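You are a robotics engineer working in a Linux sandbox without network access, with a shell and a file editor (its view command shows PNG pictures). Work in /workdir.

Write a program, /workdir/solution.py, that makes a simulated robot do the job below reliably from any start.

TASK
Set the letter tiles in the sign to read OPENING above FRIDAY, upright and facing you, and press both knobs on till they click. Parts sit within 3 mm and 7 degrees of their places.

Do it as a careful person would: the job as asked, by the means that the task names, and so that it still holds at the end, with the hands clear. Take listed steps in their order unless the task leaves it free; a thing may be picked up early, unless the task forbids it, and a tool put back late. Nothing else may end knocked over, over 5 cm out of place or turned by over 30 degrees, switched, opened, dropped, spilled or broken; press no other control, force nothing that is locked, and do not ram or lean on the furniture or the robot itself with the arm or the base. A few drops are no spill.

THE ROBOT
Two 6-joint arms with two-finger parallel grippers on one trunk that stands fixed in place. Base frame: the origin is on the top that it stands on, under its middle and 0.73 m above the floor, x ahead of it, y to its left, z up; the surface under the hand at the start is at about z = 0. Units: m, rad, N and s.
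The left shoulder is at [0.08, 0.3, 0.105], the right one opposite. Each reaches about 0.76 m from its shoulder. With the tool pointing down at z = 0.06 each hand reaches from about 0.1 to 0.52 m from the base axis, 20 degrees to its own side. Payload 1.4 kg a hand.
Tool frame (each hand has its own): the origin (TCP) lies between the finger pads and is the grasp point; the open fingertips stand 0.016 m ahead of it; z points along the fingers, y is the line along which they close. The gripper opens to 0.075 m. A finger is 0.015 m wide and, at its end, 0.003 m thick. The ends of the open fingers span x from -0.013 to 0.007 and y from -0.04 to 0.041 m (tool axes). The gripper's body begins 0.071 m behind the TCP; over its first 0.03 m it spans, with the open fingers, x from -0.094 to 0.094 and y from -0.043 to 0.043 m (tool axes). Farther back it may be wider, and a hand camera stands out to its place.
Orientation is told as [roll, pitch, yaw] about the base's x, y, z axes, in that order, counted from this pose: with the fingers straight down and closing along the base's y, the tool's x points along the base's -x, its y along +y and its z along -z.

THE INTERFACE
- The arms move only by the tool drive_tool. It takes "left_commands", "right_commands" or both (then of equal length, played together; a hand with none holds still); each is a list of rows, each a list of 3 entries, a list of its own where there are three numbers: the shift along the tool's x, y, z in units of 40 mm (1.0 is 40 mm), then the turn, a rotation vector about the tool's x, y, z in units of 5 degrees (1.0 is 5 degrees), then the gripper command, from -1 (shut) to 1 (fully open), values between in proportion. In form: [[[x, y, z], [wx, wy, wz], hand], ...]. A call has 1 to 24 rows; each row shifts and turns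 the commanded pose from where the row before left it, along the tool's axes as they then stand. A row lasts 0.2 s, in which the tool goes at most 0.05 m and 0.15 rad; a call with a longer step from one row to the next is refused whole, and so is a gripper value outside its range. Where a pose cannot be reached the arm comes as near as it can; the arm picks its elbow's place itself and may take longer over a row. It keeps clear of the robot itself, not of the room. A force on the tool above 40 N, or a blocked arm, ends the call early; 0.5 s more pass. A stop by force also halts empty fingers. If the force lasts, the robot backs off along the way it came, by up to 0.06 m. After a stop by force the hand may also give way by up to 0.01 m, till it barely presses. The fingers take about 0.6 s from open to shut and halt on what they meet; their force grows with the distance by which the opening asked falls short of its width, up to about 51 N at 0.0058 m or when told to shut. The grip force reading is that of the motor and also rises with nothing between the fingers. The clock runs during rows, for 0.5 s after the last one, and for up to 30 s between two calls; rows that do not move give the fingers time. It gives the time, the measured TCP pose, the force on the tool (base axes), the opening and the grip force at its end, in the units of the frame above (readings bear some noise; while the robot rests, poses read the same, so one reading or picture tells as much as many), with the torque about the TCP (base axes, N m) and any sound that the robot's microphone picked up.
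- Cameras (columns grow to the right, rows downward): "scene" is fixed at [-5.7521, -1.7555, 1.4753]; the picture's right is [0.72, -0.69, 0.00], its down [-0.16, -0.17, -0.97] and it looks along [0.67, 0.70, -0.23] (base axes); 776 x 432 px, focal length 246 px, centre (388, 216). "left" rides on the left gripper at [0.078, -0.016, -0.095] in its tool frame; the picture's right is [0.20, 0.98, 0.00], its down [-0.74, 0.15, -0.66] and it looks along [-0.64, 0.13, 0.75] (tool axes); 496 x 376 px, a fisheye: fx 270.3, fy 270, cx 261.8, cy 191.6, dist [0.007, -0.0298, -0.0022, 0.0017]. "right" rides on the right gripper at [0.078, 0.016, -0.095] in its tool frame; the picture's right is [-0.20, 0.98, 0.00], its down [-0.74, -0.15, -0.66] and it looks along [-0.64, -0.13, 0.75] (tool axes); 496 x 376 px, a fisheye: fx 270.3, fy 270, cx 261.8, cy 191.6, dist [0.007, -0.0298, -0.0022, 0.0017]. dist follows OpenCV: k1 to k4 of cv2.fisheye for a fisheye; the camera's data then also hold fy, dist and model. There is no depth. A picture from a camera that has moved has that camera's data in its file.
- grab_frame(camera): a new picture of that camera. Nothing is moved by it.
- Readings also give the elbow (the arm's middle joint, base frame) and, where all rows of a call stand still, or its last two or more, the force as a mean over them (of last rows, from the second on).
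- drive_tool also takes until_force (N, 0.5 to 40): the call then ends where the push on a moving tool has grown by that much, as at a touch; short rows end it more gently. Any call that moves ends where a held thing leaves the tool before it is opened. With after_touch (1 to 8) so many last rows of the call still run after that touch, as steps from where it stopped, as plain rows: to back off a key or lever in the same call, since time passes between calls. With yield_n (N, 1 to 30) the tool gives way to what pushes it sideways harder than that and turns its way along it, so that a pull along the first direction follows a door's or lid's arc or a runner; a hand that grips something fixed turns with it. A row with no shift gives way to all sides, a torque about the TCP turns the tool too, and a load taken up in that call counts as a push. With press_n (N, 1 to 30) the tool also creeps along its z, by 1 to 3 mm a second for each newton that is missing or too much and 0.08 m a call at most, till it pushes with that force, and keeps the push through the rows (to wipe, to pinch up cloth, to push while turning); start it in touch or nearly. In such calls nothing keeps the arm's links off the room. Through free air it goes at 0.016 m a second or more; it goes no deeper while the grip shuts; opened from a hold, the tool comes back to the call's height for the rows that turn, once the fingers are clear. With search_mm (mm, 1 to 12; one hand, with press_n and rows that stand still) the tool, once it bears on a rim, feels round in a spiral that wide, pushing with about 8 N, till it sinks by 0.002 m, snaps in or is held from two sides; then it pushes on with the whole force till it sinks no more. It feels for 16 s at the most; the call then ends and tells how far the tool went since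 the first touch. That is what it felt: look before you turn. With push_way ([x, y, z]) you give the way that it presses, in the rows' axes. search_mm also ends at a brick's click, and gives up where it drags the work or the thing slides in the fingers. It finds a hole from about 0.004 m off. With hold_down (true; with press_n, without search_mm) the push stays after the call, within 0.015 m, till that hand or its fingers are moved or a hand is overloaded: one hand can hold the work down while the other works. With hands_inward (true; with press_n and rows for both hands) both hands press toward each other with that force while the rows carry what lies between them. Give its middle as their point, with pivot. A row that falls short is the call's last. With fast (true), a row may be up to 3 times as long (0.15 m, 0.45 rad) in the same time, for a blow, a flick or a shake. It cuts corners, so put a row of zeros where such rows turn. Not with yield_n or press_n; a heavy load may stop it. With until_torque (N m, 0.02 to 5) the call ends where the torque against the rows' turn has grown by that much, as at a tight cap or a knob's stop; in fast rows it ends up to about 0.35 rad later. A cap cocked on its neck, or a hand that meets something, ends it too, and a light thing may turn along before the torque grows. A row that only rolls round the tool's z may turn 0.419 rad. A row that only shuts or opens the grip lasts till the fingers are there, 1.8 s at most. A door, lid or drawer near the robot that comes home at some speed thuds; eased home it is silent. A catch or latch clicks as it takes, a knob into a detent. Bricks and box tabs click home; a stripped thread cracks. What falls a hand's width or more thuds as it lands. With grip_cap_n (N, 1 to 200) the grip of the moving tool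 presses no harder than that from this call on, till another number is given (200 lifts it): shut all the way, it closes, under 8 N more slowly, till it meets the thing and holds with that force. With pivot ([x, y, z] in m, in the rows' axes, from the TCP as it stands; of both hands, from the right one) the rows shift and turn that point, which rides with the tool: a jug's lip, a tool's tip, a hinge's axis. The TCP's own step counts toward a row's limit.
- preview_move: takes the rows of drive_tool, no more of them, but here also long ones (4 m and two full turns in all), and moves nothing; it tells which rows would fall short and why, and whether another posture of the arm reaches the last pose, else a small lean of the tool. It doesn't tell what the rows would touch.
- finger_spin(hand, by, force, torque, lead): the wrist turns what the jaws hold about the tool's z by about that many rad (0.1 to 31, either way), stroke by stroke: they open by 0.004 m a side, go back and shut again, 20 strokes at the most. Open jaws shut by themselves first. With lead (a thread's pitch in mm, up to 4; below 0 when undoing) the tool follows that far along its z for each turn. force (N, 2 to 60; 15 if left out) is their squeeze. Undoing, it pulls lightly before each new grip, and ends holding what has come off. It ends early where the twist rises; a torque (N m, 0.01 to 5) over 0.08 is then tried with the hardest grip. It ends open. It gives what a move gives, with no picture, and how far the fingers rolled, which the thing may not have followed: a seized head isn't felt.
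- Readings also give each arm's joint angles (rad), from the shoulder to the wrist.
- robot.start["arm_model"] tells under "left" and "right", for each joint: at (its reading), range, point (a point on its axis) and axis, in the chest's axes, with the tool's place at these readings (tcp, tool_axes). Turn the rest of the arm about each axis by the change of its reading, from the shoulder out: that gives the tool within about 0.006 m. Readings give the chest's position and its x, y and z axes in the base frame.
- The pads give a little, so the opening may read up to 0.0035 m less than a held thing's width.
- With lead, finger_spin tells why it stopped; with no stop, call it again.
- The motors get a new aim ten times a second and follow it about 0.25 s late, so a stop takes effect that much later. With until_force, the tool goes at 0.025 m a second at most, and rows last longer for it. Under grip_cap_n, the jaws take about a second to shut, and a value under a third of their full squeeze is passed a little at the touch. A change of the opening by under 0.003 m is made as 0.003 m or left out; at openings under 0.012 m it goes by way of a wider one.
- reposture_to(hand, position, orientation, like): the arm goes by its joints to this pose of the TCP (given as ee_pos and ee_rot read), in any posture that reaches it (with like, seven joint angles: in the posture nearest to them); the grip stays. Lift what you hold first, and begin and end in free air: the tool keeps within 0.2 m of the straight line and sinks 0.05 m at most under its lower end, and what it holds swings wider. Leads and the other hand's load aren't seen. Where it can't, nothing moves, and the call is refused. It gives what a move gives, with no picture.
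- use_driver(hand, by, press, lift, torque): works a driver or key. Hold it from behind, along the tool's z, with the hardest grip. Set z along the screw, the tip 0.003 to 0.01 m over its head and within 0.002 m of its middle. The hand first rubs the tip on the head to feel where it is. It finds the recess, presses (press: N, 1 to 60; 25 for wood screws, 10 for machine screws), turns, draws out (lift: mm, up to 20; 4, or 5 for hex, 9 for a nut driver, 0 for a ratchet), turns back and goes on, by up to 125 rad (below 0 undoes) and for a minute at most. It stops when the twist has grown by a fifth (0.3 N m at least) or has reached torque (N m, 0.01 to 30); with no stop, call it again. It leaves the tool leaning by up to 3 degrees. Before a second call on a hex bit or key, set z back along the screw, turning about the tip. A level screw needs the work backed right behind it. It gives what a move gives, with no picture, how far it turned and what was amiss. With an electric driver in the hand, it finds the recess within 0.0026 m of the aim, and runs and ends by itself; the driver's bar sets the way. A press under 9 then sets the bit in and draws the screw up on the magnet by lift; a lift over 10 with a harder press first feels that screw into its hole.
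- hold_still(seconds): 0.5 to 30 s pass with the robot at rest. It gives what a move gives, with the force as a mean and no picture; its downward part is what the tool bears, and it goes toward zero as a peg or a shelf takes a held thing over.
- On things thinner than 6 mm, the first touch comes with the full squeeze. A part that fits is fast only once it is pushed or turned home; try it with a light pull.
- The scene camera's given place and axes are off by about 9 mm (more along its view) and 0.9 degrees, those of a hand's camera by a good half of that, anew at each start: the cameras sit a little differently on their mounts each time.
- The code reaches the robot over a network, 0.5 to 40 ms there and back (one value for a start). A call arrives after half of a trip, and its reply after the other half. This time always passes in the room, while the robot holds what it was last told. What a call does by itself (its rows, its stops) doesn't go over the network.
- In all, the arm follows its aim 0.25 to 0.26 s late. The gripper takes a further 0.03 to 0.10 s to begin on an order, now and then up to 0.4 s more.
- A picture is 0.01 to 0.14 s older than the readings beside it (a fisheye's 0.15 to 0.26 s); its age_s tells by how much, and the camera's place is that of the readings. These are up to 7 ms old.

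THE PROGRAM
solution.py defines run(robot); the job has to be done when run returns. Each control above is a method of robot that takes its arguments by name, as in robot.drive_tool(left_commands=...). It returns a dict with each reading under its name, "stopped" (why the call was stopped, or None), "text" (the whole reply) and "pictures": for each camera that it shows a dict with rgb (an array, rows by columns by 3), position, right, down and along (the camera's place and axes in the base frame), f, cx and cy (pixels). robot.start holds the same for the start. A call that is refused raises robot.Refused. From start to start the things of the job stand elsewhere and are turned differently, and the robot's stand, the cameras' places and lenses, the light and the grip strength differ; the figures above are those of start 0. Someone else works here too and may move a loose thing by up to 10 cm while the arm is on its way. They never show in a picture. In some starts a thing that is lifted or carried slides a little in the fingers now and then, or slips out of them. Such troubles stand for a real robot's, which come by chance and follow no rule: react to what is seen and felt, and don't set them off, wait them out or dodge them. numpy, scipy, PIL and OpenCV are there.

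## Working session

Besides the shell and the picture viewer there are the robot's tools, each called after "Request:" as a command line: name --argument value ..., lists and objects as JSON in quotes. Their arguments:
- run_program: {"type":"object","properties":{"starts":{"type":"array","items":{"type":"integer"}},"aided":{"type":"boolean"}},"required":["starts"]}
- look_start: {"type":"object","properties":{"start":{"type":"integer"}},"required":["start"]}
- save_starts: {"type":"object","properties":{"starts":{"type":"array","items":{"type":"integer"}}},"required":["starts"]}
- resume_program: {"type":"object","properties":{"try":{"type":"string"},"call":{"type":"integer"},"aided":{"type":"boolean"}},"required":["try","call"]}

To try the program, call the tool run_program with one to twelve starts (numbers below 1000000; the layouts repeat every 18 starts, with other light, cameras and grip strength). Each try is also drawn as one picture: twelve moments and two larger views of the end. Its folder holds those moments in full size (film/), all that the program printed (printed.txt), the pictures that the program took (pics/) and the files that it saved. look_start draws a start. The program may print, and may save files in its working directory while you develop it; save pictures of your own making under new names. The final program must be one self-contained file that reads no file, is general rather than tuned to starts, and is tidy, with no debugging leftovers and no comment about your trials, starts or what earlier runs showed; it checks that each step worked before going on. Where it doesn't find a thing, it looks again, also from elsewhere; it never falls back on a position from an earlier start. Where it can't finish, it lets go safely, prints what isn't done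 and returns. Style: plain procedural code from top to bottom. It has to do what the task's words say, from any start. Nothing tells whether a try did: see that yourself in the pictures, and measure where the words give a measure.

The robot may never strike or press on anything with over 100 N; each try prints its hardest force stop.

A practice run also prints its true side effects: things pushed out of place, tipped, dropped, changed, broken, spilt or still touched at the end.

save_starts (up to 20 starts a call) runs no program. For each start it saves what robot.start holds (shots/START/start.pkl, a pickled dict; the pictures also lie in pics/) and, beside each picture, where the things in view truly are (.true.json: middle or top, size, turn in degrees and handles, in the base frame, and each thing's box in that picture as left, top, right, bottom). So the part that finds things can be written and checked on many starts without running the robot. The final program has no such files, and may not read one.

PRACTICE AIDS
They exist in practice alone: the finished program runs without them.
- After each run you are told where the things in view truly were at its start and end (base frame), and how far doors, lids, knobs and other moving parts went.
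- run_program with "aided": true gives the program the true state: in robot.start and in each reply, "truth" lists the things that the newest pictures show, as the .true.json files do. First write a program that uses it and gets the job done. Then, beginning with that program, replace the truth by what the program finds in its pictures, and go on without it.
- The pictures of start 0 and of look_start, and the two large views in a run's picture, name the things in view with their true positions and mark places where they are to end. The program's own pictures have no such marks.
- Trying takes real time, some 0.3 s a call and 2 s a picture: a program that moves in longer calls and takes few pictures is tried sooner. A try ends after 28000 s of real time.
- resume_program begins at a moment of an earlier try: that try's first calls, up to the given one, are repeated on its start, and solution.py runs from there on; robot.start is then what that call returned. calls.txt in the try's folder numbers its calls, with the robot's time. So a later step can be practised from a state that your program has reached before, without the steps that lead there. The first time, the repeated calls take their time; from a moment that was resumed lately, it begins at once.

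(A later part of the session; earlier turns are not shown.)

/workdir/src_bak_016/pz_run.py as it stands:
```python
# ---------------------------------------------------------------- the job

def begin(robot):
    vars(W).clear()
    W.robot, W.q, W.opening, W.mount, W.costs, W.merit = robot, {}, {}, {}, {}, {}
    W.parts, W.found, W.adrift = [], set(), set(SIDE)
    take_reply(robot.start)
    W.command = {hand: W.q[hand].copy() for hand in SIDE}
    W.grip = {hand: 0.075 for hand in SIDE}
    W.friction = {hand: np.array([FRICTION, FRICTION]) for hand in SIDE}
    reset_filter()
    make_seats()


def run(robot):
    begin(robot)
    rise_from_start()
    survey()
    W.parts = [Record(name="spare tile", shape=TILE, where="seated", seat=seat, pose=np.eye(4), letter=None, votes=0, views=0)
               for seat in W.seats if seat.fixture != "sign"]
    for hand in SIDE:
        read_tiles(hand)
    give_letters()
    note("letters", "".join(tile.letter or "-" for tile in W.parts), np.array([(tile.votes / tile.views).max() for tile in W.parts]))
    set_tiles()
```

```bash
cd /workdir; cat src/p7_move.py
```

```text
# ---------------------------------------------------------------- moving

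SHUT = 0.0

# By how many degrees each joint trails its command: through friction, through friction under load, through the
# weight of the hand and that of a knob (each for a lever of 0.1 m), and otherwise.
TRAIL = np.array([[0.4, 0, 0, 0, 0], [0.33, 0.29, 0, -0.15, 0], [0.72, 0.07, 0, -0.1, 0],
                  [0.65, 0.28, 0, -0.9, 0], [0.59, 0.6, 0, 0.8, 0], [0.62, 0, 0, 0, 0]])
TRAIL_SPREAD = np.array([[0.1, 0, 0, 0, 0.12], [0.2, 0.08, 0.06, 0.08, 0.2], [0.25, 0.05, 0.06, 0.08, 0.22],
                         [0.12, 0.12, 0.3, 0.45, 0.2], [0.1, 0.2, 0.45, 0.45, 0.12], [0.1, 0, 0, 0, 0.18]])


def take_reply(reply):
    W.reply = reply
    W.clicks += "snap" in str(reply.get("heard"))
    for hand in SIDE:
        W.q[hand] = np.delete(reply[hand + "_joint angles"], 2)
        W.opening[hand] = reply[hand + "_opening"]


def lag_of(hand):
    return W.command[hand] - W.q[hand]


def joints_now(hand):
    """The joint angles beyond their play."""
    return W.q[hand] - (USUAL_PLAY + arm_state(hand)[PLAY]) * np.clip(lag_of(hand) / FRICTION, -1, 1)


def tool_now(hand):
    return true_pose(hand, W.q[hand], lag_of(hand))


def held(hand):
    return next((part for part in W.parts if part.where == hand), None)


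def play(commands, **options):
    """Send lists of joint commands, one for each moving hand. Gives why it stopped early, or None."""
    length = max(len(rows) for rows in commands.values())
    for first in range(0, length, 24):
        arguments = {}
        for hand, targets in commands.items():
            rows = []
            for k in range(first, min(first + 24, length)):
                q = targets[min(k, len(targets) - 1)]
                step = log6(inv(forward(hand, W.command[hand])) @ forward(hand, q))
                rows.append([(step[3:] / 0.04).tolist(), (step[:3] / (5 * DEG)).tolist(), W.grip[hand] / 0.0375 - 1])
                W.command[hand] = q
            arguments[hand + "_commands"] = rows
        take_reply(W.robot.drive_tool(**arguments, **options))
        reason = W.reply["stopped"] or next((line for line in W.reply["text"].splitlines()
                                             if "out of reach" in line or "leant on" in line and not W.leaning), None)
        W.leaning = "leant on" in W.reply["text"]
        if reason:
            for hand in commands:
                W.command[hand] = W.q[hand].copy()
                W.adrift.add(hand)
            return reason
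    return None


def steps_between(hand, a, b, move, turn):
    middle = forward(hand, (a + b) / 2)
    halves = [log6(inv(middle) @ forward(hand, q)) for q in (a, b)]
    return max(1, math.ceil(max(sum(norm(v[3:]) for v in halves) / move, sum(norm(v[:3]) for v in halves) / turn,
                                np.abs(b - a).max() / turn / 1.5)))


def trail_terms(hand, q, way):
    """What makes each joint trail its command when it moves this way, in the order of the columns of TRAIL."""
    part, own = held(hand), levers(hand, q) / 0.1
    weight = 0 if part is None else 1 if part.shape is KNOB else 0.3
    return np.stack([way, way * np.abs(own), own, weight * levers(hand, q, (0, 0, 0)) / 0.1, np.ones(6)], 1)


def lead_for(hand, q, way):
    """How far each command has to be ahead of its joint to move it this way."""
    return (trail_terms(hand, q, way) * W.trail[hand]).sum(1) * DEG + way * (USUAL_PLAY + arm_state(hand)[PLAY])


def learn_trail(hand, step):
    """After a step through free air, the commands' lead over the readings shows how the joints trail."""
    terms = trail_terms(hand, W.q[hand], np.sign(step))
    for j in np.flatnonzero(np.abs(step) > 0.1 * DEG):
        cov = W.trail_cov[hand][j] + np.diag(0.15 * TRAIL_SPREAD[j]) ** 2
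        gain = cov @ terms[j] / (terms[j] @ cov @ terms[j] + 0.27 ** 2)
        W.trail[hand][j] += gain * np.clip(lag_of(hand)[j] / DEG - terms[j] @ W.trail[hand][j], -2, 2)
        W.trail_cov[hand][j] = cov - np.outer(gain, terms[j] @ cov)


def commands_through(hand, goals, pace):
    """Commands that lead each joint by what it trails, so that the arm itself passes through the goals."""
    q = joints_now(hand)
    lead, command, commands = W.command[hand] - q, W.command[hand], []
    for k, goal in enumerate(goals):
        way = np.sign(goal - q) * (np.abs(goal - q) > 0.07 * DEG)
        goal, needed = np.where(way, goal, q), lead_for(hand, goal, way)
        if k == 0 and np.abs(goal - q).max() < 4 * DEG:
            needed += way * np.clip(way * (lead - needed), 0, 0.8 * DEG)
        band = [lead_for(hand, goal, np.full(6, sign * 1.2)) for sign in (-1, 1)]
        lead = np.where(way, needed, np.clip(lead, *band))
        count = steps_between(hand, q, goal, pace, pace * 3.3)
        shares = np.arange(1, count + 1) / count
        if count > 3:
            shares = np.r_[0.4 / count, shares]
        if k == len(goals) - 1:
            shares = np.r_[shares[:-1], 1 - np.array([0.7] if count == 1 else [0.45, 0.12]) / count, 1]
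        first_lead = np.where(way, lead + lead_for(hand, q, way) - lead_for(hand, goal, way), lead)
        for share in shares:
            target = np.clip((q + first_lead) * (1 - share) + (goal + lead) * share, LOWEST + 0.002, HIGHEST - 0.002)
            parts = steps_between(hand, command, target, 0.046, 0.135)
            commands += [command + (target - command) * (j + 1) / parts for j in range(parts)]
            command = target
        q = goal
    return commands


def move(hand, goals, pace=0.014, free=True):
    """Take the arm through joint goals at so many metres a row, and let it come to rest; free tells that it touches nothing."""
    step = goals[-1] - ([joints_now(hand)] + goals)[-2]
    commands = commands_through(hand, goals, pace)
    reason = play({hand: commands + commands[-1:]})
    part = held(hand)
    if part and (W.opening[hand] < 3 * MM or "left the tool" in str(reason)):
        lose(part)
        raise Trouble(f"{part.name} slipped out of the {hand} hand")
    if reason:
        raise Trouble(f"the {hand} arm was stopped: {reason}")
    note("   move", (goals[-1] - joints_now(hand)) / DEG, lag_of(hand) / DEG, step / DEG)
    if free and norm(W.reply[hand + "_wrist_force"]) < 9:
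        learn_trail(hand, step)


def correction(hand, load, goal, slack):
    """Joint angles that bring a frame on the tool to its goal by as few joints as will do, since each lands a little off."""
    def error(q):
        return log6(inv(goal) @ true_pose(hand, q, lag) @ load) / slack

    lag, best = lag_of(hand), (math.inf, None)
    way, now = lag - lead_for(hand, W.q[hand], np.zeros(6)), error(W.q[hand])
    J = np.transpose([(error(W.q[hand] + 1e-4 * axis) - now) / 1e-4 for axis in np.eye(6)])
    for used in itertools.product((0, 1), repeat=6):
        step = np.linalg.lstsq(J * used, -now, rcond=1e-6)[0]
        scatter = norm(J.T) * used * np.where(step * way > 0, 0.1, 0.17) * DEG
        beyond = max(0, min(spare(W.q[hand]), 1.2 * DEG) - spare(W.q[hand] + step)) / (0.1 * DEG)
        best = min(best, (norm(now + J @ step) ** 2 + norm(scatter) ** 2 + beyond ** 2, step), key=lambda trial: trial[0])
    return joints_now(hand) + best[1]


def nudge(hand, load, goal, slack, free=True):
    move(hand, [correction(hand, load, goal, slack)], 0.008, free)


def joints_or_trouble(hand, T):
    q = joints_for(hand, T)
    if spare(q) < -1.5 * DEG:
        raise Trouble(f"the {hand} arm does not reach")
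    return q


def follow(hand, poses, pace=0.018, free=True):
    move(hand, [joints_or_trouble(hand, T) for T in poses], pace, free)


def set_grip(hand, opening, rows=3, **options):
    W.grip[hand] = opening
    play({hand: [W.command[hand]] * rows}, **options)


def ease(hand):
    """Stop pushing on what the hand touches."""
    play({hand: [W.q[hand] + lead_for(hand, W.q[hand], np.zeros(6))] * 2})


def load_balls(hand):
    """The hand and what it carries, as balls."""
    part = held(hand)
    balls = hand_balls(hand, max(W.grip[hand], W.opening[hand]))
    return np.concatenate([balls, part_balls(part, part.pose)]) if part else balls


def raised(q):
    return np.r_[q[0], HOME[1:5], q[5]]


def route(hand, goal):
    """Joint goals that lead there clear of everything, with more room the farther they are from both ends."""
    room, balls, start = obstacles(hand, other=W.q[OTHER[hand]]), load_balls(hand), joints_now(hand)
    ends = [(forward(hand, q)[:3, 3], arm_gap(room, hand, q, balls)) for q in (start, goal)]

    def margin(goals, floor):
        worst = 1.0
        for a, b in zip([start] + goals, goals):
            count = steps_between(hand, a, b, 0.012, 0.1)
            for q in np.linspace(a, b, count + 1)[1:]:
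                need = min([0.02] + [clear + 0.12 * norm(forward(hand, q)[:3, 3] - at) for at, clear in ends])
                worst = min(worst, arm_gap(room, hand, q, balls) - need + 0.002)
                if worst <= floor:
                    return worst
        return worst

    ways = [[goal], [raised((start + goal) / 2), goal], [raised(start), goal], [raised(goal), goal],
            [raised(start), raised(goal), goal]]
    random, best = np.random.default_rng(1), (-1.0, None)
    for attempt in range(160):
        if attempt < len(ways):
            goals = ways[attempt]
        else:
            vias = [q + (raised(q) - q) * random.uniform(0.2, 1) + random.normal(size=6) * 9 * DEG for q in (start, goal)]
            goals = [vias[0], raised(vias[0]), raised(vias[1]), vias[1], goal] if attempt % 2 else vias + [goal]
            if min(spare(q) for q in goals[:-1]) < 2 * DEG:
                continue
        best = max(best, (margin(goals, best[0]), goals), key=lambda trial: trial[0])
        if best[0] >= 0:
            break
    if best[0] < -0.008:
        raise Trouble(f"no clear way for the {hand} arm")
    return best[1]


def resync(hand):
    """After an early stop, make sure that the arm's command is the one that is kept here."""
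    if hand in W.adrift:
        T = forward(hand, W.q[hand])
        R = T[:3, :3] @ DOWN
        angles = [math.atan2(R[2, 1], R[2, 2]), -math.asin(R[2, 0]), math.atan2(R[1, 0], R[0, 0])]
        try:
            reply = W.robot.reposture_to(hand=hand, position=T[:3, 3].tolist(), orientation=angles,
                                         like=np.insert(W.q[hand], 2, 0).tolist())
        except W.robot.Refused:
            return
        W.command[hand] = W.q[hand].copy()
        W.adrift.discard(hand)
        take_reply(reply)


def travel(hand, goal):
    """Go to these joint angles through free air."""
    resync(hand)
    move(hand, route(hand, goal), 0.03 if held(hand) else 0.04)


def withdraw(hand):
    """Rise straight out of whatever the hand is among."""
    resync(hand)
    T = tool_now(hand)
    if T[2, 3] < 0.18:
        across = unit(np.cross(UP, T[:3, 3] - foot(hand)))
        poses = column(hand, T, T[:3, 3], across, [0.015, 0.03, 0.045, 0.06], 0)
        if poses:
            follow(hand, poses)


def park(hand):
    """Take a hand out of the other's way."""
    if np.abs(W.q[hand] - HOME).max() > 10 * DEG:
        travel(hand, HOME)


# ---------------------------------------------------------------- looking

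def snap(hand):
    image = W.robot.grab_frame(camera=hand)["pictures"][hand]["rgb"]
    return Record(hand=hand, image=np.ascontiguousarray(image[::-1, ::-1, :3]), q=W.q[hand], lag=lag_of(hand),
                  opening=W.opening[hand], gripper=hand_shape(W.opening[hand]))


def look(hand, slides=True):
    """Take a picture, and learn from it where the hand is and how it holds what it carries."""
    pic = snap(hand)
    develop(pic)
    age_rest(pic)
    if held(hand):
        sight_held(pic, held(hand), slides)
    names = sorted(W.found & {"sign", "left", "right"}, key=lambda name: norm(fixture_pose(name)[:3, 3] - tool_now(hand)[:3, 3]))
    pic.fits = {name: sight_fixture(pic, name) for name in names if norm(fixture_pose(name)[:3, 3] - tool_now(hand)[:3, 3]) < 0.45}
    pic.camera = camera_pose(pic)
    return pic


def sees(pic, name):
    return bool(pic.fits.get(name)) and pic.fits[name].agrees


def about(point, cov):
    """The covariance of a pose that turns about this point and not about its origin."""
    lever = np.eye(6)
    lever[3:, :3] = np.cross(point, np.eye(3)).T
    return lever @ cov @ lever.T


def sight_held(pic, part, slides):
    """Measure how a part sits in the fingers; it may have slid since it was gripped."""
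    M, others = inv(W.mount[pic.hand]) @ part.gripped, scenery(pic, [part])
    grip = carry(inv(part.gripped), (0, 0, 0.011))
    across = np.abs(part.gripped[1, :3])
    shape = TILE + TILE_SHADE if part.shape is TILE and across[0] > 0.9 else part.shape
    turn, move = (0.4 + 0.4 * across, 0.3 + 0.6 * (1 - across)) if part.shape is TILE else (np.full(3, 3.0), 0.4 + 1.2 * (1 - across))
    seen = fit(pic, shape, M, about(grip, spread(turn, move)), others, 3)
    wide = fit(pic, shape, M, about(grip, spread(turn + 6 * across, move + 4 * (1 - across))), others, 12)
    slide = log6(inv(seen.M) @ wide.M)
    pic.held = seen
    pic.note = (seen.support, wide.support, slide[:3] / DEG, slide[3:] / MM)
    if slides and norm(slide[3:]) > 2 * MM and wide.support > seen.support + 0.04:
        seen = wide
        part.gripped = W.mount[pic.hand] @ seen.M
    part.pose = W.mount[pic.hand] @ seen.M


def sight_seated(pic, part, loose=0.0):
    """Measure how a tile stands in its slot."""
    seat = inv(pic.camera) @ seat_pose(part.seat)
    cov = spread(np.array([0.5 + loose, 5, 1.5]), np.array([1, 1.2, 0.6 + loose]))
    leans = [-8 * DEG, 8 * DEG] if part.seat.fixture != "sign" else []
    facing = frame(rz(math.pi * (part.pose[0, 0] < 0)))
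    trials = [fit(pic, TILE, seat @ facing, cov, scenery(pic, [part]), 5, np.array([0, lean, 0, 0, 0, 0])) for lean in [0] + leans]
    seen = max(trials, key=lambda trial: trial.good)
    if seen.good > 0.4:
        part.pose = inv(seat) @ seen.M
    return seen


def view_quality(hand, tool, points, normal, things):
    """How well the camera would show each of some points from this tool pose: 0 where hidden, 1 where well."""
    camera = tool @ W.mount[hand]
    at = carry(inv(camera), points)
    depth = cast(unit(at), [(things[0], inv(W.mount[hand]))] + [(solids, inv(camera) @ T) for solids, T in things[1:]])[0]
    facing = (unit(camera[:3, 3] - points) @ normal).clip(0, None)
    return in_view(project(at), 12) * (depth > norm(at) - 0.008) * np.minimum(1, facing * 0.33 / norm(at))


def world_things(opening, without=()):
    things = [hand_shape(opening)] + [(FIXTURES[name], fixture_pose(name)) for name in sorted(W.found)]
    return things + [(part.shape, pose_of(part)) for part in W.parts
                     if part.where in ("seated", "loose") and not any(part is other for other in without)]


def best_view(points, normal, known, hands=SIDE, without=()):
    """The hand and joint angles that add most to what is known of these points, and what would be known then."""
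    best, things = (0.0, None, None, known), world_things(0.075, without)
    target = np.average(points, 0, 1.01 - known)
    for hand in hands:
        room, balls = obstacles(hand), hand_balls(hand, 0.075)
        radial = math.atan2(*(target - foot(hand))[1::-1])
        for heading in radial + np.arange(-90, 91, 22.5) * DEG:
            for slant, off, distance in [(s * DEG, o * DEG, d) for s in (15, 35, 55) for o in (20, 38) for d in (0.2, 0.26, 0.34)]:
                eye = target - distance * (rz(heading) @ (math.sin(slant), 0, -math.cos(slant)))
                T = tool_pose(eye, heading, slant - off) @ shift(*-W.mount[hand][:3, 3])
                q = joints_for(hand, T)
                if spare(q) > 4 * DEG and arm_gap(room, hand, q, balls) > 0.025:
                    quality = np.maximum(known, view_quality(hand, T, points, normal, things))
                    best = max(best, (np.sum(quality - known), hand, q, quality), key=lambda trial: trial[0])
    return best[1:]


def look_from(hand, q):
    park(OTHER[hand])
    W.grip[hand] = 0.075
    travel(hand, q)
    return look(hand)
```

```bash
cd /workdir; cat src/p7s_survey.py src/p7t_loose.py src/p8_plan.py
```

```text
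# ---------------------------------------------------------------- the survey

def arc(first, last):
    return [(13.5 * math.cos(a * DEG), 36 + 15 * math.sin(a * DEG)) for a in range(first, last + 1, 15)]


# The letters as strokes, in millimetres from the middle of a tile's bottom.
STROKES = {
    "A": [[(-13, 21), (0, 51), (13, 21)], [(-8, 30), (8, 30)]],
    "D": [[(-11, 21.5), (-11, 50.5), (1, 50.5), (9, 46), (12, 36), (9, 26), (1, 21.5), (-11, 21.5)]],
    "E": [[(10, 50.5), (-10, 50.5), (-10, 21.5), (11, 21.5)], [(-10, 36), (9, 36)]],
    "F": [[(10, 50.5), (-9, 50.5), (-9, 21)], [(-9, 35), (9, 35)]],
    "G": [arc(45, 315) + [(12, 26), (12, 34), (4, 34)]],
    "I": [[(0, 21), (0, 51)]],
    "N": [[(-11, 21), (-11, 51), (11, 21), (11, 51)]],
    "O": [arc(0, 360)],
    "P": [[(-10, 21), (-10, 50.5), (4, 50.5), (10, 47), (11, 42), (10, 37), (4, 33.5), (-10, 33.5)]],
    "R": [[(-11, 21), (-11, 50.5), (4, 50.5), (10, 47), (10, 39), (4, 35), (-11, 35)], [(3, 35), (12, 21)]],
    "S": [[(10, 45), (6, 50), (-4, 51), (-9, 47), (-9, 41), (-3, 37.5), (5, 35), (11, 31), (10, 24), (3, 21), (-6, 22), (-11, 27)]],
    "Y": [[(-12, 51), (0, 35), (12, 51)], [(0, 35), (0, 21)]],
}
LETTERS = sorted(STROKES)
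FACE_POINTS = np.array([(-4.5, y, z) for y in (-16, 16) for z in (20, 52)]) * MM


def glyph(letter):
    canvas = np.zeros((42 * 8, 38 * 8), np.uint8)
    lines = [np.int32([((x + 19) * 8, (57 - z) * 8) for x, z in stroke]) for stroke in STROKES[letter]]
    cv2.polylines(canvas, lines, False, 255, 50)
    return cv2.GaussianBlur(cv2.resize(canvas, (38, 42), interpolation=cv2.INTER_AREA).astype(np.float32), (0, 0), 1)


GLYPHS = [glyph(letter) for letter in LETTERS]


def read_face(pic, M):
    """How much the face of a tile at pose M in the camera looks like each letter."""
    y, z = np.meshgrid(np.arange(21.5, -22, -1), np.arange(60.5, 11, -1))
    face = sample(pic.colour[..., 2].copy(), project(carry(M, np.stack([np.full(y.shape, -4.5), y, z], -1) * MM)))
    ink = cv2.dilate(cv2.GaussianBlur(face, (0, 0), 1), np.ones((1, 15))) - face
    return np.array([cv2.matchTemplate(ink, shape, cv2.TM_CCOEFF_NORMED).max() for shape in GLYPHS])


def inspect(name):
    """Look at the sign or a holder from the front, till each slot has been seen well, and read the tiles in it.

    A tile that isn't in its slot counts as lost.
    """
    seats = [seat for seat in W.seats if seat.fixture == name]
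    known, shown, fits = np.zeros((3, len(seats)))
    for _ in range(5):
        points, normal = np.concatenate([carry(seat_pose(seat), FACE_POINTS) for seat in seats]), -fixture_pose(name)[:3, 0]
        hand, q, _ = best_view(points, normal, np.repeat(np.where(known > 0.6, 1, known), 4), [h for h in SIDE if not held(h)])
        if hand is None or known.min() > 0.6:
            break
        pic = look_from(hand, q)
        if not sees(pic, name):
            place_fixture(name, W.state[FIXTURE_AT[name]].copy(), 0.015)
            if not sees(look(hand), name):
                continue
            pic = look(hand)
        quality = view_quality(hand, tool_now(hand), points, normal, world_things(0.075)).reshape(-1, 4).min(1)
        shown = np.maximum(shown, quality)
        for k, tile in enumerate(map(occupant, seats)):
            if tile and quality[k] > 0.15:
                fits[k] = max(fits[k], sight_seated(pic, tile, 1).good)
                scores = read_face(pic, inv(pic.camera) @ pose_of(tile))
                tile.votes = tile.votes + scores * quality[k] ** 2
                tile.views += quality[k] ** 2
                quality[k] *= scores.max() > 0.65
        known = np.maximum(known, quality)
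    note("inspected", name, known, shown, fits)
    for k, tile in enumerate(map(occupant, seats)):
        if tile and shown[k] > 0.4 and fits[k] < 0.4 and known[k] == 0:
            tile.pose, tile.where = pose_of(tile), "lost"
    W.doubted.discard(name)


def give_letters():
    """Decide which tile shows which letter; one that the words don't need stays where it is."""
    tiles = [part for part in W.parts if part.shape is TILE]
    needed = "".join(WORDS)
    scores = np.array([tile.votes / (tile.views + 1e-6) for tile in tiles])
    merit = (2 * scores - scores.max(1, keepdims=True))[:, [LETTERS.index(letter) for letter in needed]]
    for i, j in zip(*linear_sum_assignment(-merit)):
        if scores[i, LETTERS.index(needed[j])] > 0.4:
            tiles[i].letter, tiles[i].name = needed[j], "tile " + needed[j]


def sweep(radius, height, pitch, swings, opening):
    """Swing both arms over the table side by side, and take a picture with each at every stop."""
    pics = []
    for swing in np.array(swings) * DEG:
        commands = {}
        for hand in SIDE:
            W.grip[hand] = opening
            q = inverse(hand, tool_pose(foot(hand) + rz(swing) @ (radius, 0, height), swing, pitch * DEG))
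            commands[hand] = commands_through(hand, [q], 0.04)
            commands[hand] += commands[hand][-1:]
        play(commands)
        pics += [snap(hand) for hand in SIDE]
    return pics


def rise_from_start():
    """The hands begin just above the tiles: go straight up before anything else."""
    commands = {}
    for hand in SIDE:
        T = forward(hand, W.q[hand])
        across = unit(np.cross(UP, T[:3, 3] - foot(hand)))
        poses = column(hand, T, T[:3, 3], across, [0.015, 0.03, 0.045, 0.06], 2 * DEG)
        goals = [joints_for(hand, pose) for pose in poses] or [W.q[hand]]
        commands[hand] = commands_through(hand, goals + [raised(goals[-1])], 0.02)
    play(commands)
    for hand in SIDE:
        resync(hand)


def survey():
    """Find the sign, the holders and what stands behind them, and learn each arm's errors on the way."""
    pics = []
    for near, far in (((0.17, 0.185, 9), (0.26, 0.215, 16)), ((0.2, 0.24, 20), (0.3, 0.2, 16))):
        pics += sweep(*near, (70, 42, 14, -14, -42, -70), 0.015) + sweep(*far, (-66, -33, 0, 33, 66), 0.075)
        W.palette = {hand: make_palette([pic.image for pic in pics if pic.hand == hand]) for hand in SIDE}
        for pic in pics:
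            develop(pic)
        for hand in SIDE:
            calibrate_mount(hand, pics)
        W.found = set()
        reset_filter()
        find_fixture("sign", pics, vote_volume(pics))
        if "sign" in W.found:
            for pic in showing(pics, "sign"):
                age_rest(pic)
                sight_fixture(pic, "sign")
            for hand in SIDE:
                find_fixture(hand, pics, vote_volume([pic for pic in pics if pic.hand == hand]))
        if W.found >= {"sign", "left", "right"}:
            break
    else:
        raise Trouble("the sign or a holder was not found")
    for pic in pics:
        age_rest(pic)
        for name in ("sign", "left", "right"):
            sight_fixture(pic, name, with_tiles(name))
        pic.camera = camera_pose(pic)
    volume = vote_volume(pics)
    for name in ("drawing", "carton"):
        find_fixture(name, pics, volume)
    W.table = gaussian_filter(np.float32(volume[TABLE, 0] > 0.1), 2)
    return pics


# ---------------------------------------------------------------- loose parts

TABLE_POINTS = np.array([(x, y, 0.0) for x in np.arange(0.125, 0.58, 0.025) for y in np.arange(-0.775, 0.78, 0.025)
                         if 0.11 < math.hypot(x - 0.06, abs(y) - 0.3) < 0.52])


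def floor_at(point):
    """The height of the table, or of the sign's base, under a point."""
    local = carry(inv(fixture_pose("sign")), point)
    return 12 * MM * (abs(local[0]) < 0.05 and abs(local[1]) < 0.205)


def resting_poses(shape, point):
    """The ways in which a part may rest on a level surface, with its middle over this point."""
    at = shift(point[0], point[1], floor_at(point))
    turns = [at @ frame(rz(yaw)) for yaw in np.arange(8) * 45 * DEG]
    if shape is KNOB:
        return [T @ frame(ry(84 * DEG), (0.004, 0, BALL_RADIUS)) for T in turns] + [at @ shift(0, 0, COLLAR_END)]
    return [T @ frame(ry(90 * DEG) @ rz(flip), (-TILE_TALL / 2, 0, TILE_THICK / 2)) for T in turns[:4] for flip in (0, math.pi)]


def colours_of(part):
    return [BRASS] if part.shape is KNOB else [CREAM, INK, BROWN, WOOD]


def strays(pic, part):
    """Places where the picture shows a patch like this part that nothing known explains."""
    known = [thing for thing in scenery(pic, [part, "sign"])]
    known.append(([piece for piece in FIXTURES["sign"] if piece.material == BRASS], inv(pic.camera) @ fixture_pose("sign")))
    areas = (100, 1300) if part.shape is KNOB else (500, 5000)
    mask = np.uint8((pic.chance[..., colours_of(part)].sum(-1) > 0.5) & in_view(PIXELS) & ~mask_of(known, 3))
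    _, _, stats, middles = cv2.connectedComponentsWithStats(cv2.morphologyEx(mask, cv2.MORPH_OPEN, np.ones((4, 4))))
    eye, places = pic.camera[:3, 3], []
    for area, way in zip(stats[1:, 4], rays_of(middles[1:]) @ pic.camera[:3, :3].T):
        point = eye - way * (eye[2] - 0.012) / min(way[2], -0.01)
        point = eye + (point - eye) * (1 - floor_at(point) / (eye[2] - 0.012))
        distance = norm(point - eye)
        if distance < 0.5 and areas[0] < area * (distance / FOCAL[0] / MM) ** 2 < areas[1] and norm(TABLE_POINTS - point * (1, 1, 0)).min() < 0.08:
            places.append(point)
    return places


def fit_loose(pic, part, pose, turn, move, reach):
    """Fit a part that is thought to lie at this pose; turn and move are the doubts about and along the base's axes."""
    axes = np.kron(np.eye(2), pose[:3, :3])
    seen = fit(pic, part.shape, inv(pic.camera) @ pose, axes.T @ spread(np.array(turn), np.array(move)) @ axes,
               scenery(pic, [part]), reach)
    seen.pose = pic.camera @ seen.M
    seen.merit = overlap(pic, part, seen.M) - 0.004 * seen.strain - 0.05 * (pose[2, 2] > 0.7)
    return seen


def overlap(pic, part, M):
    """How well a part at pose M in the camera covers the patch of its colour in the picture, from 0 to 1."""
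    pixels = project(carry(M, np.concatenate([piece.points for piece in part.shape])))
    if not in_view(pixels).any():
        return 0.0
    margin = 0.35 * np.ptp(pixels, axis=0).max()
    (left, top), (right, bottom) = np.int32(np.clip([pixels.min(0) - margin, pixels.max(0) + margin], 0, SIZE))
    window = (slice(top, bottom, 1 + int(margin / 20)), slice(left, right, 1 + int(margin / 20)))
    rays, chance = RAYS[window].reshape(-1, 3), pic.chance[window].reshape(-1, 8)
    depth, material, _ = cast(rays, scenery(pic, [part]))
    inside, telling = cast(rays, [(part.shape, M)])[0] < depth, ~np.isin(material, colours_of(part))
    alike = chance[:, colours_of(part)].sum(1)
    shown = np.maximum(alike, chance[:, [CREAM, WOOD]].sum(1))
    share = np.sum(inside & telling) * window[0].step ** 2 / cv2.contourArea(cv2.convexHull(np.float32(pixels)))
    return shown[inside & telling].sum() / (np.sum(inside & telling) + alike[~inside & telling].sum() + 12) * min(1, share + 0.3) ** 0.5


def sight_loose(pics, part, radius=0.16):
    """Find a part in some pictures, within a radius of where it last was. Tells whether it is there."""
    others = [other.pose[:3, 3] for other in W.parts if other.where == "loose" and other is not part and other.shape is part.shape]
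    places = [(norm(point - pic.camera[:3, 3]), pic, point) for pic in pics for point in strays(pic, part)
              if norm(point - part.pose[:3, 3]) < radius and all(norm(point - other) > 0.025 for other in others)]
    starts = [(pic, pose) for _, pic, point in sorted(places, key=lambda place: place[0])[:8] for pose in resting_poses(part.shape, point)]
    starts += [(pic, part.pose) for pic in pics if part.where == "loose"]
    trials = [fit_loose(pic, part, pose, (2, 2, 25), (7, 7, 4), 8) for pic, pose in starts]
    best = max(trials, key=lambda seen: seen.merit + 0.2 * seen.good, default=None)
    note("loose", part.name, len(trials), *([best.merit, best.support, best.good, best.count, best.strain, best.pose[:3, 3] / MM, best.pose[:3, 2]] if best else []))
    if best is None or best.merit < 0.55 or best.good < 0.55:
        return False
    part.pose, part.where = best.pose, "loose"
    return True


def search(part, pics=()):
    """Look over the table till a part is found, first about the place where it last was."""
    points = np.array([point + (floor_at(point) + 0.012) * UP for point in TABLE_POINTS])
    apart = norm(points[:, None] - points)
    chance = 0.02 + np.exp(-(norm(points - part.pose[:3, 3]) / 0.12) ** 2)
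    chance *= clearance(as_room(table_blocks([part])), points) > 0.008
    known, looks = np.zeros(len(points)), 0
    for _ in range(40):
        if sight_loose(pics, part, math.inf):
            return
        for pic in pics:
            tool = pic.camera @ inv(W.mount[pic.hand])
            known = np.maximum(known, 2.5 * view_quality(pic.hand, tool, points, UP, world_things(pic.opening, [part]))).clip(0, 0.99)
        near = (apart[np.argmax((apart < 0.1) @ (chance * (1 - known)))] < 0.12) & (chance > 0)
        hand, q, quality = best_view(points[near], UP, known[near] ** 2 * 0.9, without=[part])
        worth = hand and looks < 12 and (np.sum(quality - known[near] ** 2 * 0.9) > 0.5)
        chance[near] *= 0.3 if worth else 0.01
        pics = [look_from(hand, q)] if worth else []
        looks += len(pics)
    raise Trouble(f"{part.name} is not found")


def on_table(points):
    """How sure it is that there is table under each point and around it."""
    cells = np.round((points[:, :2] - (GRID_X[0], GRID_Y[0])) / CELL).astype(int)
    return W.table[cells[:, 0], cells[:, 1]]


# ---------------------------------------------------------------- planning the tiles' ways

PICK_OPENING = 25 * MM
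GRIPS = [(way, lean) for way in (1, -1) for lean in (0, 10, 20, 30, 40)]


def make_seats():
    W.seats = [Record(fixture=name, place=np.array(slot) * MM, wall=wall * MM, name=f"{name} {r + 1}.{i + 1}")
               for name, rows, wall in [("sign", SIGN_ROWS, SIGN_WALL)] + [(h, HOLDER_ROWS[h], HOLDER_WALL) for h in SIDE]
               for r, row in enumerate(rows) for i, slot in enumerate(row)]
    for seat, letter in zip(W.seats, "".join(WORDS) + " " * 14):
        seat.letter = letter
    W.posts = [Record(fixture="sign", place=np.array(top) * MM + COLLAR_END * UP, name=f"the {side} post")
               for top, side in zip(POSTS, SIDE)]


def occupant(seat):
    return next((part for part in W.parts if part.where == "seated" and part.seat is seat), None)


def neighbours(seat):
    return [part for part in W.parts if part.where == "seated" and part.seat.fixture == seat.fixture
            and 0 < norm(part.seat.place - seat.place) < 0.056]


def face_grip(way, lean):
    """The tool in a tile's frame, gripping its faces near the top and heading to its left (1) or right (-1)."""
    depth, lean = 25 * MM, lean * DEG
    aside = depth * (math.tan(lean) - math.tan(43 * DEG - lean)) / 2
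    return tool_pose((0, way * aside, TILE_TALL - depth), way * math.pi / 2, lean) @ shift(0, 0, -0.016)


def seat_column(hand, S, grip, heights, slack=2 * DEG):
    return column(hand, S @ grip, S[:3, 3], S[:3, 1], heights, slack)


def tilt_between(A, B):
    return norm(rotvec(A[:3, :3].T @ B[:3, :3]))


def access_cost(hand, seat, grip):
    """How awkward it is to hold a tile in this slot by this grip, with all other slots filled; inf if it can't be."""
    key = (hand, seat.name, grip)
    if key not in W.costs:
        W.costs[key] = math.inf
        S, G = seat_pose(seat), face_grip(*grip)
        poses = seat_column(hand, S, G, [0, seat.wall + 0.008, 0.045, 0.078], 3 * DEG)
        tilts = [tilt_between(S @ G, T) / DEG for T in poses]
        if len(poses) >= 3 and tilts[0] < (1 if seat.fixture == "sign" else 7) and tilts[1] < (3 if seat.fixture == "sign" else 11):
            tiles = [part for part in W.parts if part.shape is TILE and part.where == "seated"]
            others = [part_block(Record(shape=TILE), seat_pose(other)) for other in W.seats if other is not seat]
            room, balls = obstacles(hand, tiles, others), hand_balls(hand, PICK_OPENING)
            clear = min(arm_gap(room, hand, joints_for(hand, T), balls) for T in poses)
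            if clear > 3 * MM:
                slack = spare(joints_for(hand, poses[1])) / DEG
                W.costs[key] = (0.03 * tilts[1] + 0.004 * tilts[-1] + 0.3 * (4 - len(poses)) + 0.02 * max(0, 10 - slack) + 0.05 * max(0, 7 - clear / MM)
                                + 0.00015 * (grip[1] - 12) ** 2)
    return W.costs[key]


def best_hop(source, target):
    """The cheapest way to carry a tile from one slot to another: cost, hand and grip."""
    return min(((1 + access_cost(hand, source, grip) + access_cost(hand, target, grip), hand, grip)
                for hand in SIDE for grip in GRIPS), key=lambda hop: hop[0])


def best_way(source, target, free):
    """The cheapest chain of slots from source to target over free ones: cost and the slots after the source."""
    ways, waiting = [(0.0, [source])], [seat for seat in free if seat is not target] + [target]
    while True:
        trials = [(cost + hop_cost(way[-1], seat), way + [seat]) for cost, way in ways for seat in waiting]
        cost, way = min(trials, key=lambda trial: trial[0])
        if cost == math.inf or way[-1] is target:
            return cost, way[1:]
        ways.append((cost, way))
        waiting = [seat for seat in waiting if seat is not way[-1]]


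def hop_cost(source, target):
    key = (source.name, target.name)
    if key not in W.costs:
        W.costs[key] = best_hop(source, target)[0]
    return W.costs[key]


def is_done(tile):
    return tile.where == "seated" and tile.seat.letter == tile.letter


def pairing(tiles, free):
    """The cheapest way for each tile to a free slot of its letter."""
    targets = [seat for seat in free if seat.fixture == "sign"]
    ways = [[best_way(tile.seat, seat, free) if seat.letter == tile.letter else (math.inf, []) for seat in targets]
            for tile in tiles]
    costs = np.array([[min(cost, 20) for cost, _ in row] for row in ways]).reshape(len(tiles), len(targets))
    return [(costs[i, j], tiles[i], ways[i][j][1]) for i, j in zip(*linear_sum_assignment(costs))]


def next_hop():
    """The tile to carry next and its next slot: the one whose move leaves the cheapest rest."""
    tiles = [part for part in W.parts if part.shape is TILE and part.letter and part.where == "seated" and not is_done(part)]
    free = [seat for seat in W.seats if not occupant(seat)]
    best = (math.inf, None, None)
    for cost, tile, way in pairing(tiles, free):
        if cost < 20:
            rest = pairing([other for other in tiles if other is not tile], [s for s in free if s is not way[-1]] + [tile.seat])
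            urge = 30 * (tile.seat.fixture == "sign") + 0.05 * cost + 0.05 * (way[-1].place[0] > 0)
            urge += best_hop(([tile.seat] + way)[-2], way[-1])[2][0] * way[-1].place[1]
            best = min(best, (cost + sum(trial[0] for trial in rest) - urge, tile, way[0]), key=lambda trial: trial[0])
    return best[1:]
```

```bash
cd /workdir; cat src/p9_tiles.py src/pz_run.py
```

```text
# ---------------------------------------------------------------- carrying tiles

GRIP_SLACK = np.array([3 * DEG, 3 * DEG, 3 * DEG, 2 * MM, 1 * MM, 1.5 * MM])
SLOT_SLACK = np.array([1.3 * DEG, 2 * DEG, 1.2 * DEG, 0.5 * MM, 1.3 * MM, 1.3 * MM])

# A tile enters its slot with one corner first. The ways that are tried in turn: which corner (1 is the handier one),
# the tilt in degrees, and in millimetres how far from the slot's end the corner enters and how far off its middle line.
ENTRIES = [(1, 6, 4.5, 0), (1, 8, 7, 0), (1, 6, 4.5, 0.9), (1, 6, 4.5, -0.9), (-1, 6, 4.5, 0), (1, 10, 4, 0), (-1, 8, 7, 0)]


def lose(part):
    part.pose = tool_now(part.where) @ part.pose
    part.where = "lost"


def rise_heights(first, last):
    return np.linspace(first, last, 2 + int(abs(last - first) / 0.018))


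def look_at(hand, name):
    """Look, and make sure that a fixture is seen; one that isn't may have been pushed."""
    pic = look(hand)
    if not sees(pic, name):
        loosen(name, 5)
        pic = look(hand)
    if not sees(pic, name):
        W.doubted.add(name)
        raise Trouble(f"the {name} fixture is not seen where it was")
    return pic


def loosen(name, doubt=1):
    """A holder that was touched may have shifted a little."""
    at = FIXTURE_AT[name]
    W.cov[at, at] += (doubt * np.diag([1 * MM, 1 * MM, 0.4 * DEG])) ** 2 * (0.1 if name == "sign" else 1)


def clamped(pose):
    """A tile's pose in the tool, laid flat between the fingers."""
    normal = pose[:3, 0]
    R = rot(np.cross(normal, (0, math.copysign(1, normal[1]), 0))) @ pose[:3, :3]
    return frame(R, pose[:3, 3] * (1, 0, 1))


def pick_tile(hand, tile, grip):
    """Take a tile out of its slot by its faces."""
    def grip_poses(heights):
        S = seat_pose(seat) @ shift(carry(tile.pose, (0, 0, 0.05))[0] * 0.5, tile.pose[1, 3], 0)
        poses = seat_column(hand, S, face_grip(*grip), heights)
        if not poses:
            raise Trouble(f"the {hand} arm does not reach {tile.name}")
        return poses

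    def offset(height):
        return carry(inv(seat_pose(seat)), tool_now(hand)[:3, 3]) - carry(inv(seat_pose(seat)), grip_poses([height])[0][:3, 3])

    seat = tile.seat
    park(OTHER[hand])
    W.grip[hand] = PICK_OPENING
    travel(hand, joints_or_trouble(hand, grip_poses(rise_heights(0, 0.045))[-1]))
    seen = sight_seated(look_at(hand, seat.fixture), tile)
    note("pick", hand, tile.name, offset(0.045) / MM, seen.good, seen.support, log6(tile.pose)[:3] / DEG)
    if abs(offset(0.045)[0]) > 6 * MM:
        follow(hand, grip_poses([0.04]))
        sight_seated(look_at(hand, seat.fixture), tile)
    follow(hand, grip_poses(rise_heights(0, 0.032))[::-1], free=False)
    seen = sight_seated(look(hand), tile)
    if offset(0)[2] > 12 * MM:
        raise Trouble(f"the fingers do not pass down over {tile.name}")
    for _ in range(3):
        note("pick", hand, tile.name, offset(0) / MM, seen.good, seen.support)
        if (np.abs(offset(0)) < np.array([2, 3.5, 3]) * MM).all():
            break
        nudge(hand, np.eye(4), grip_poses([0])[0], GRIP_SLACK)
    set_grip(hand, SHUT)
    if not 5 * MM < W.opening[hand] < 12 * MM:
        set_grip(hand, PICK_OPENING)
        W.doubted.add(seat.fixture)
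        raise Trouble(f"{tile.name} is not gripped")
    tile.pose = tile.gripped = clamped(inv(tool_now(hand)) @ seat_pose(seat) @ shift(0, tile.pose[1, 3], 0))
    tile.where = hand
    look(hand, False)
    loosen(seat.fixture)
    follow(hand, seat_column(hand, seat_pose(seat), inv(tile.pose), rise_heights(0.012, 0.08)))


def slot_poses(hand, tile, seat, heights, aside=0.0, tilt=0.0, across=0.0):
    """The tool's poses for holding a tile at some heights over the floor of a slot."""
    poses = seat_column(hand, seat_pose(seat) @ frame(rx(tilt), (across, aside, 0)), inv(tile.pose), heights)
    if not poses:
        raise Trouble(f"the {hand} arm does not reach slot {seat.name}")
    return poses


def slot_offset(hand, tile, seat):
    """How the tile in the hand is turned and shifted from its place in a slot."""
    return log6(inv(seat_pose(seat)) @ tool_now(hand) @ tile.pose)


def handier_corner(hand, tile, seat):
    """Whether a tile had better enter with its left (1) or its right (-1) corner first; its top leans that way."""
    def cost(side):
        S = seat_pose(seat) @ frame(rx(-side * 6 * DEG), (0, -side * 3 * MM, 0))
        poses = seat_column(hand, S, inv(tile.pose), [seat.wall + 0.006])
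        if not poses:
            return math.inf
        beside = any(side * (other.seat.place[1] - seat.place[1]) > 0 for other in neighbours(seat))
        clear = gap(obstacles(hand), poses[0], hand_balls(hand, TILE_THICK))
        return 5 * beside + tilt_between(poses[0], S @ inv(tile.pose)) / DEG + max(0, 5 - clear / MM) + 0.5 * side * tile.pose[0, 1]
    return min((1, -1), key=cost)


def enter_slot(hand, tile, seat, rim, side, tilt, inside, across):
    """Dip one corner of the tile into the slot, slide it to the slot's end and go down. Tells whether the aim was true."""
    def pose(corner_height, aside, tilt):
        height = rim + corner_height + TILE_WIDE / 2 * math.sin(tilt)
        return slot_poses(hand, tile, seat, [height], side * aside, -side * tilt, across)[0]

    def miss():
        off = log6(inv(pose(3.5 * MM, 1.2 * MM - inside, tilt) @ tile.pose) @ tool_now(hand) @ tile.pose)
        return np.array([abs(off[3]) + abs(off[2]) * TILE_WIDE / 2, abs(off[4]), abs(off[5]), abs(off[0])])

    for _ in range(4):
        note("  hover", miss() / (MM, MM, MM, DEG), slot_offset(hand, tile, seat) / ([DEG] * 3 + [MM] * 3))
        if (miss() < (1.1 * MM, 2 * MM, 3 * MM, 2 * DEG)).all():
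            break
        nudge(hand, tile.pose, pose(3.5 * MM, 1.2 * MM - inside, tilt) @ tile.pose, SLOT_SLACK)
    dip = correction(hand, tile.pose, pose(-4.5 * MM, 1.2 * MM - inside, tilt) @ tile.pose, SLOT_SLACK)
    slide = [joints_or_trouble(hand, T) for T in (pose(-5.5 * MM, 4 * MM, tilt), pose(-9 * MM, 2.5 * MM, tilt / 2))]
    move(hand, [dip] + slide, 0.006, False)
    off = slot_offset(hand, tile, seat)
    note("  entered", off[3:] / MM, off[:3] / DEG, W.reply[hand + "_wrist_force"])
    return abs(off[3] - across) + abs(off[2]) * TILE_WIDE / 2 < 1.1 * MM


def seat_tile(hand, tile, seat):
    """Set the tile in the hand down in a slot, and let go."""
    def height():
        return slot_offset(hand, tile, seat)[5]

    def check():
        pic = look_at(hand, seat.fixture)
        off = slot_offset(hand, tile, seat)
        note("seat", hand, tile.name, seat.name, off[3:] / MM, off[:3] / DEG, pic.held.good, pic.fits[seat.fixture].good, *pic.note)

    beside = [np.sign(seat.place[1] - other.seat.place[1]) for other in neighbours(seat)]
    aside = 3 * MM * sum(beside)
    travel(hand, joints_or_trouble(hand, slot_poses(hand, tile, seat, rise_heights(0, 0.078), aside)[-1]))
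    check()
    if beside and height() > TILE_TALL - 4 * MM:
        for wander in (0, 3 * MM, -3 * MM):
            if height() < TILE_TALL + 3 * MM or abs(slot_offset(hand, tile, seat)[4] - aside - wander) > 3 * MM:
                follow(hand, slot_poses(hand, tile, seat, [0.073], aside + wander))
            follow(hand, slot_poses(hand, tile, seat, [0.055], aside + wander), free=False)
            if height() < TILE_TALL - 5 * MM:
                break
            check()
        else:
            raise Trouble(f"{tile.name} does not pass its neighbours")
    handy, higher, tried = handier_corner(hand, tile, seat), 0.0, 0
    path = slot_poses(hand, tile, seat, rise_heights(seat.wall + 0.016, max(seat.wall + 0.017, height() - 0.012)), aside / 2)[::-1]
    for _ in range(12):
        corner, tilt, inside, across = ENTRIES[int(tried) % len(ENTRIES)] * np.array([handy, DEG, MM, MM])
        rim = seat.wall + higher
        follow(hand, path + slot_poses(hand, tile, seat, [rim + 0.007], corner * (1.2 * MM - inside), -corner * tilt, across))
        check()
        path = []
        tried += 1 if enter_slot(hand, tile, seat, rim, corner, tilt, inside, across) else 0.5
        for depth in (1 * MM, 4 * MM):
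            if 3 * MM < height() < rim - 2.5 * MM:
                nudge(hand, tile.pose, slot_poses(hand, tile, seat, [-depth])[0] @ tile.pose, SLOT_SLACK, False)
                note("  pushed", slot_offset(hand, tile, seat) / ([DEG] * 3 + [MM] * 3), W.reply[hand + "_wrist_force"])
        look(hand, False)
        if height() < higher + 0.42 * seat.wall:
            break
        higher = max(higher, min(height() - seat.wall - 2.5 * MM, 8 * MM))
        note("  blocked", height() / MM, higher / MM)
        path = slot_poses(hand, tile, seat, [rim + 0.004], slot_offset(hand, tile, seat)[4])
    else:
        raise Trouble(f"{tile.name} does not go into slot {seat.name}")
    grip = inv(tile.pose)
    tile.where, tile.seat, tile.pose = "seated", seat, np.eye(4)
    set_grip(hand, PICK_OPENING - 2 * MM, 2)
    loosen(seat.fixture)
    follow(hand, seat_column(hand, seat_pose(seat), grip, rise_heights(0.012, 0.045)))
    seen = sight_seated(look(hand), tile, 2)
    note("left", tile.name, log6(tile.pose)[3:] / MM, log6(tile.pose)[:3] / DEG, seen.good)
    if seen.good < 0.6 or tile.pose[2, 3] > 4 * MM:
        W.doubted.add(seat.fixture)


def spare_seats(hand, tile):
    """Free slots that the hand can set its tile in as it now holds it: the tile's own first, then those of the holders."""
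    ranked, room, balls = [], obstacles(hand), hand_balls(hand, PICK_OPENING)
    for seat in W.seats:
        S = seat_pose(seat)
        poses = seat_column(hand, S, inv(tile.pose), [0, seat.wall + 0.008, 0.045, 0.078])
        if not occupant(seat) and len(poses) == 4:
            clear = min(arm_gap(room, hand, joints_for(hand, T), balls) for T in poses)
            lean = tilt_between(poses[1], S @ inv(tile.pose)) / DEG
            if clear > 2 * MM and lean < 9:
                ranked.append((0.1 * lean + 0.3 * len(neighbours(seat)) + (seat.fixture == "sign") + 2 * W.misses.count(seat.name), seat))
    return [seat for _, seat in sorted(ranked, key=lambda trial: trial[0])]


def carry_tile(tile, seat):
    """Carry a tile from its slot to another; if it doesn't go in there, set it in any other slot."""
    _, hand, grip = best_hop(tile.seat, seat)
    print(f"{tile.name}: from {tile.seat.name} to {seat.name} with the {hand} hand")
    keys = [(hand, place.name, grip) for place in (tile.seat, seat)]
    try:
        pick_tile(hand, tile, grip)
    except Trouble as trouble:
        recover(hand, trouble, keys[0])
    for attempt in range(5):
        if tile.where != hand:
            return
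        try:
            seat_tile(hand, tile, seat)
        except Trouble as trouble:
            recover(hand, trouble, keys[1] if attempt == 0 else None)
            W.misses.append(seat.name)
            if tile.where == hand and (attempt or "reach" in str(trouble) or "go into" in str(trouble)):
                seat = (spare_seats(hand, tile) + [seat])[0]


def recover(hand, trouble, key=None):
    """Get clear after a step that failed, and make the way in which it was tried less likely to be chosen again."""
    print(f"{trouble}; trying anew")
    if key:
        W.costs[key] += 0.5
        W.costs = {key: cost for key, cost in W.costs.items() if len(key) != 2}
    try:
        withdraw(hand)
    except Trouble as further:
        print(further)
    if held(hand):
        look(hand)


def note(*a):
    pass


# ---------------------------------------------------------------- the job

def attempt(step, *arguments):
    """Do a step; if it fails, say why and get the hands clear. Tells whether it worked."""
    try:
        step(*arguments)
        return True
    except Trouble as trouble:
        print(f"{trouble}; trying anew")
    for hand in SIDE:
        try:
            withdraw(hand)
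        except Trouble as trouble:
            print(trouble)
    return False


def begin(robot):
    vars(W).clear()
    W.robot, W.q, W.opening, W.mount, W.costs, W.merit = robot, {}, {}, {}, {}, {}
    W.parts, W.found, W.doubted, W.adrift, W.misses, W.clicks, W.leaning = [], set(), set(), set(SIDE), [], 0, False
    take_reply(robot.start)
    W.command = {hand: W.q[hand].copy() for hand in SIDE}
    W.grip = {hand: 0.075 for hand in SIDE}
    W.trail = {hand: TRAIL.copy() for hand in SIDE}
    W.trail_cov = {hand: np.array([np.diag(row ** 2) for row in TRAIL_SPREAD]) for hand in SIDE}
    reset_filter()
    make_seats()


def take_stock():
    """Find the fixtures, read the tiles in the holders and find the knobs."""
    rise_from_start()
    pics = survey()
    W.tiles = [Record(name="a spare tile", shape=TILE, where="seated", seat=seat, pose=np.eye(4), letter=None, votes=0, views=0)
               for seat in W.seats if seat.fixture != "sign"]
    W.knobs = [Record(name=f"the {count} knob", shape=KNOB, where="lost", pose=shift(0, 0, 9), failed=[], clicked=False)
               for count in ("first", "second")]
    W.parts = W.tiles + W.knobs
    for knob in W.knobs:
        sight_loose(pics, knob, math.inf)
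    for hand in SIDE:
        attempt(inspect, hand)
    give_letters()
    note("letters", "".join(tile.letter or "-" for tile in W.tiles), np.array([np.max(tile.votes / (tile.views + 1e-6)) for tile in W.tiles]))
    for knob in W.knobs:
        if knob.where == "lost":
            attempt(search, knob, pics)


def clear_sign():
    """A knob on or beside the sign would be hard to take once the tiles stand there: move it away first."""
    for knob in W.knobs * 3:
        if knob.where in SIDE or knob.where == "lost" and knob.pose[2, 3] < 1:
            attempt(advance_knob, knob)
        if knob.where == "loose" and gap_to_sign(knob.pose[:3, 3]) < 0.045:
            cost, *way = best_shift(knob, 0.06)
            if cost < math.inf:
                attempt(shift_knob, knob, *way)


def set_tiles():
    for _ in range(45):
        for name in sorted(W.doubted):
            attempt(inspect, name)
        tile, seat = next_hop()
        if tile is None or any(held(hand) for hand in SIDE):
            return
        carry_tile(tile, seat)


def set_knobs():
    W.costs = {key: cost for key, cost in W.costs.items() if len(key) != 4}
    for _ in range(24):
        waiting = [knob for knob in W.knobs if not knob.clicked]
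        if waiting:
            attempt(advance_knob, min(waiting, key=lambda knob: best_mounting(knob, knob.pose)[0] if knob.where == "loose" else -1))


def run(robot):
    begin(robot)
    take_stock()
    clear_sign()
    set_tiles()
    set_knobs()
    attempt(inspect, "sign")
    for hand in SIDE:
        attempt(park, hand)
    undone = [f"slot {seat.name} lacks its {seat.letter}" for seat in W.seats[:13] if not (occupant(seat) and is_done(occupant(seat)))]
    undone += [f"{knob.name} is not pressed on" for knob in W.knobs if not knob.clicked]
    print("Not done: " + "; ".join(undone) if undone else "The sign is set and both knobs have clicked.")
```

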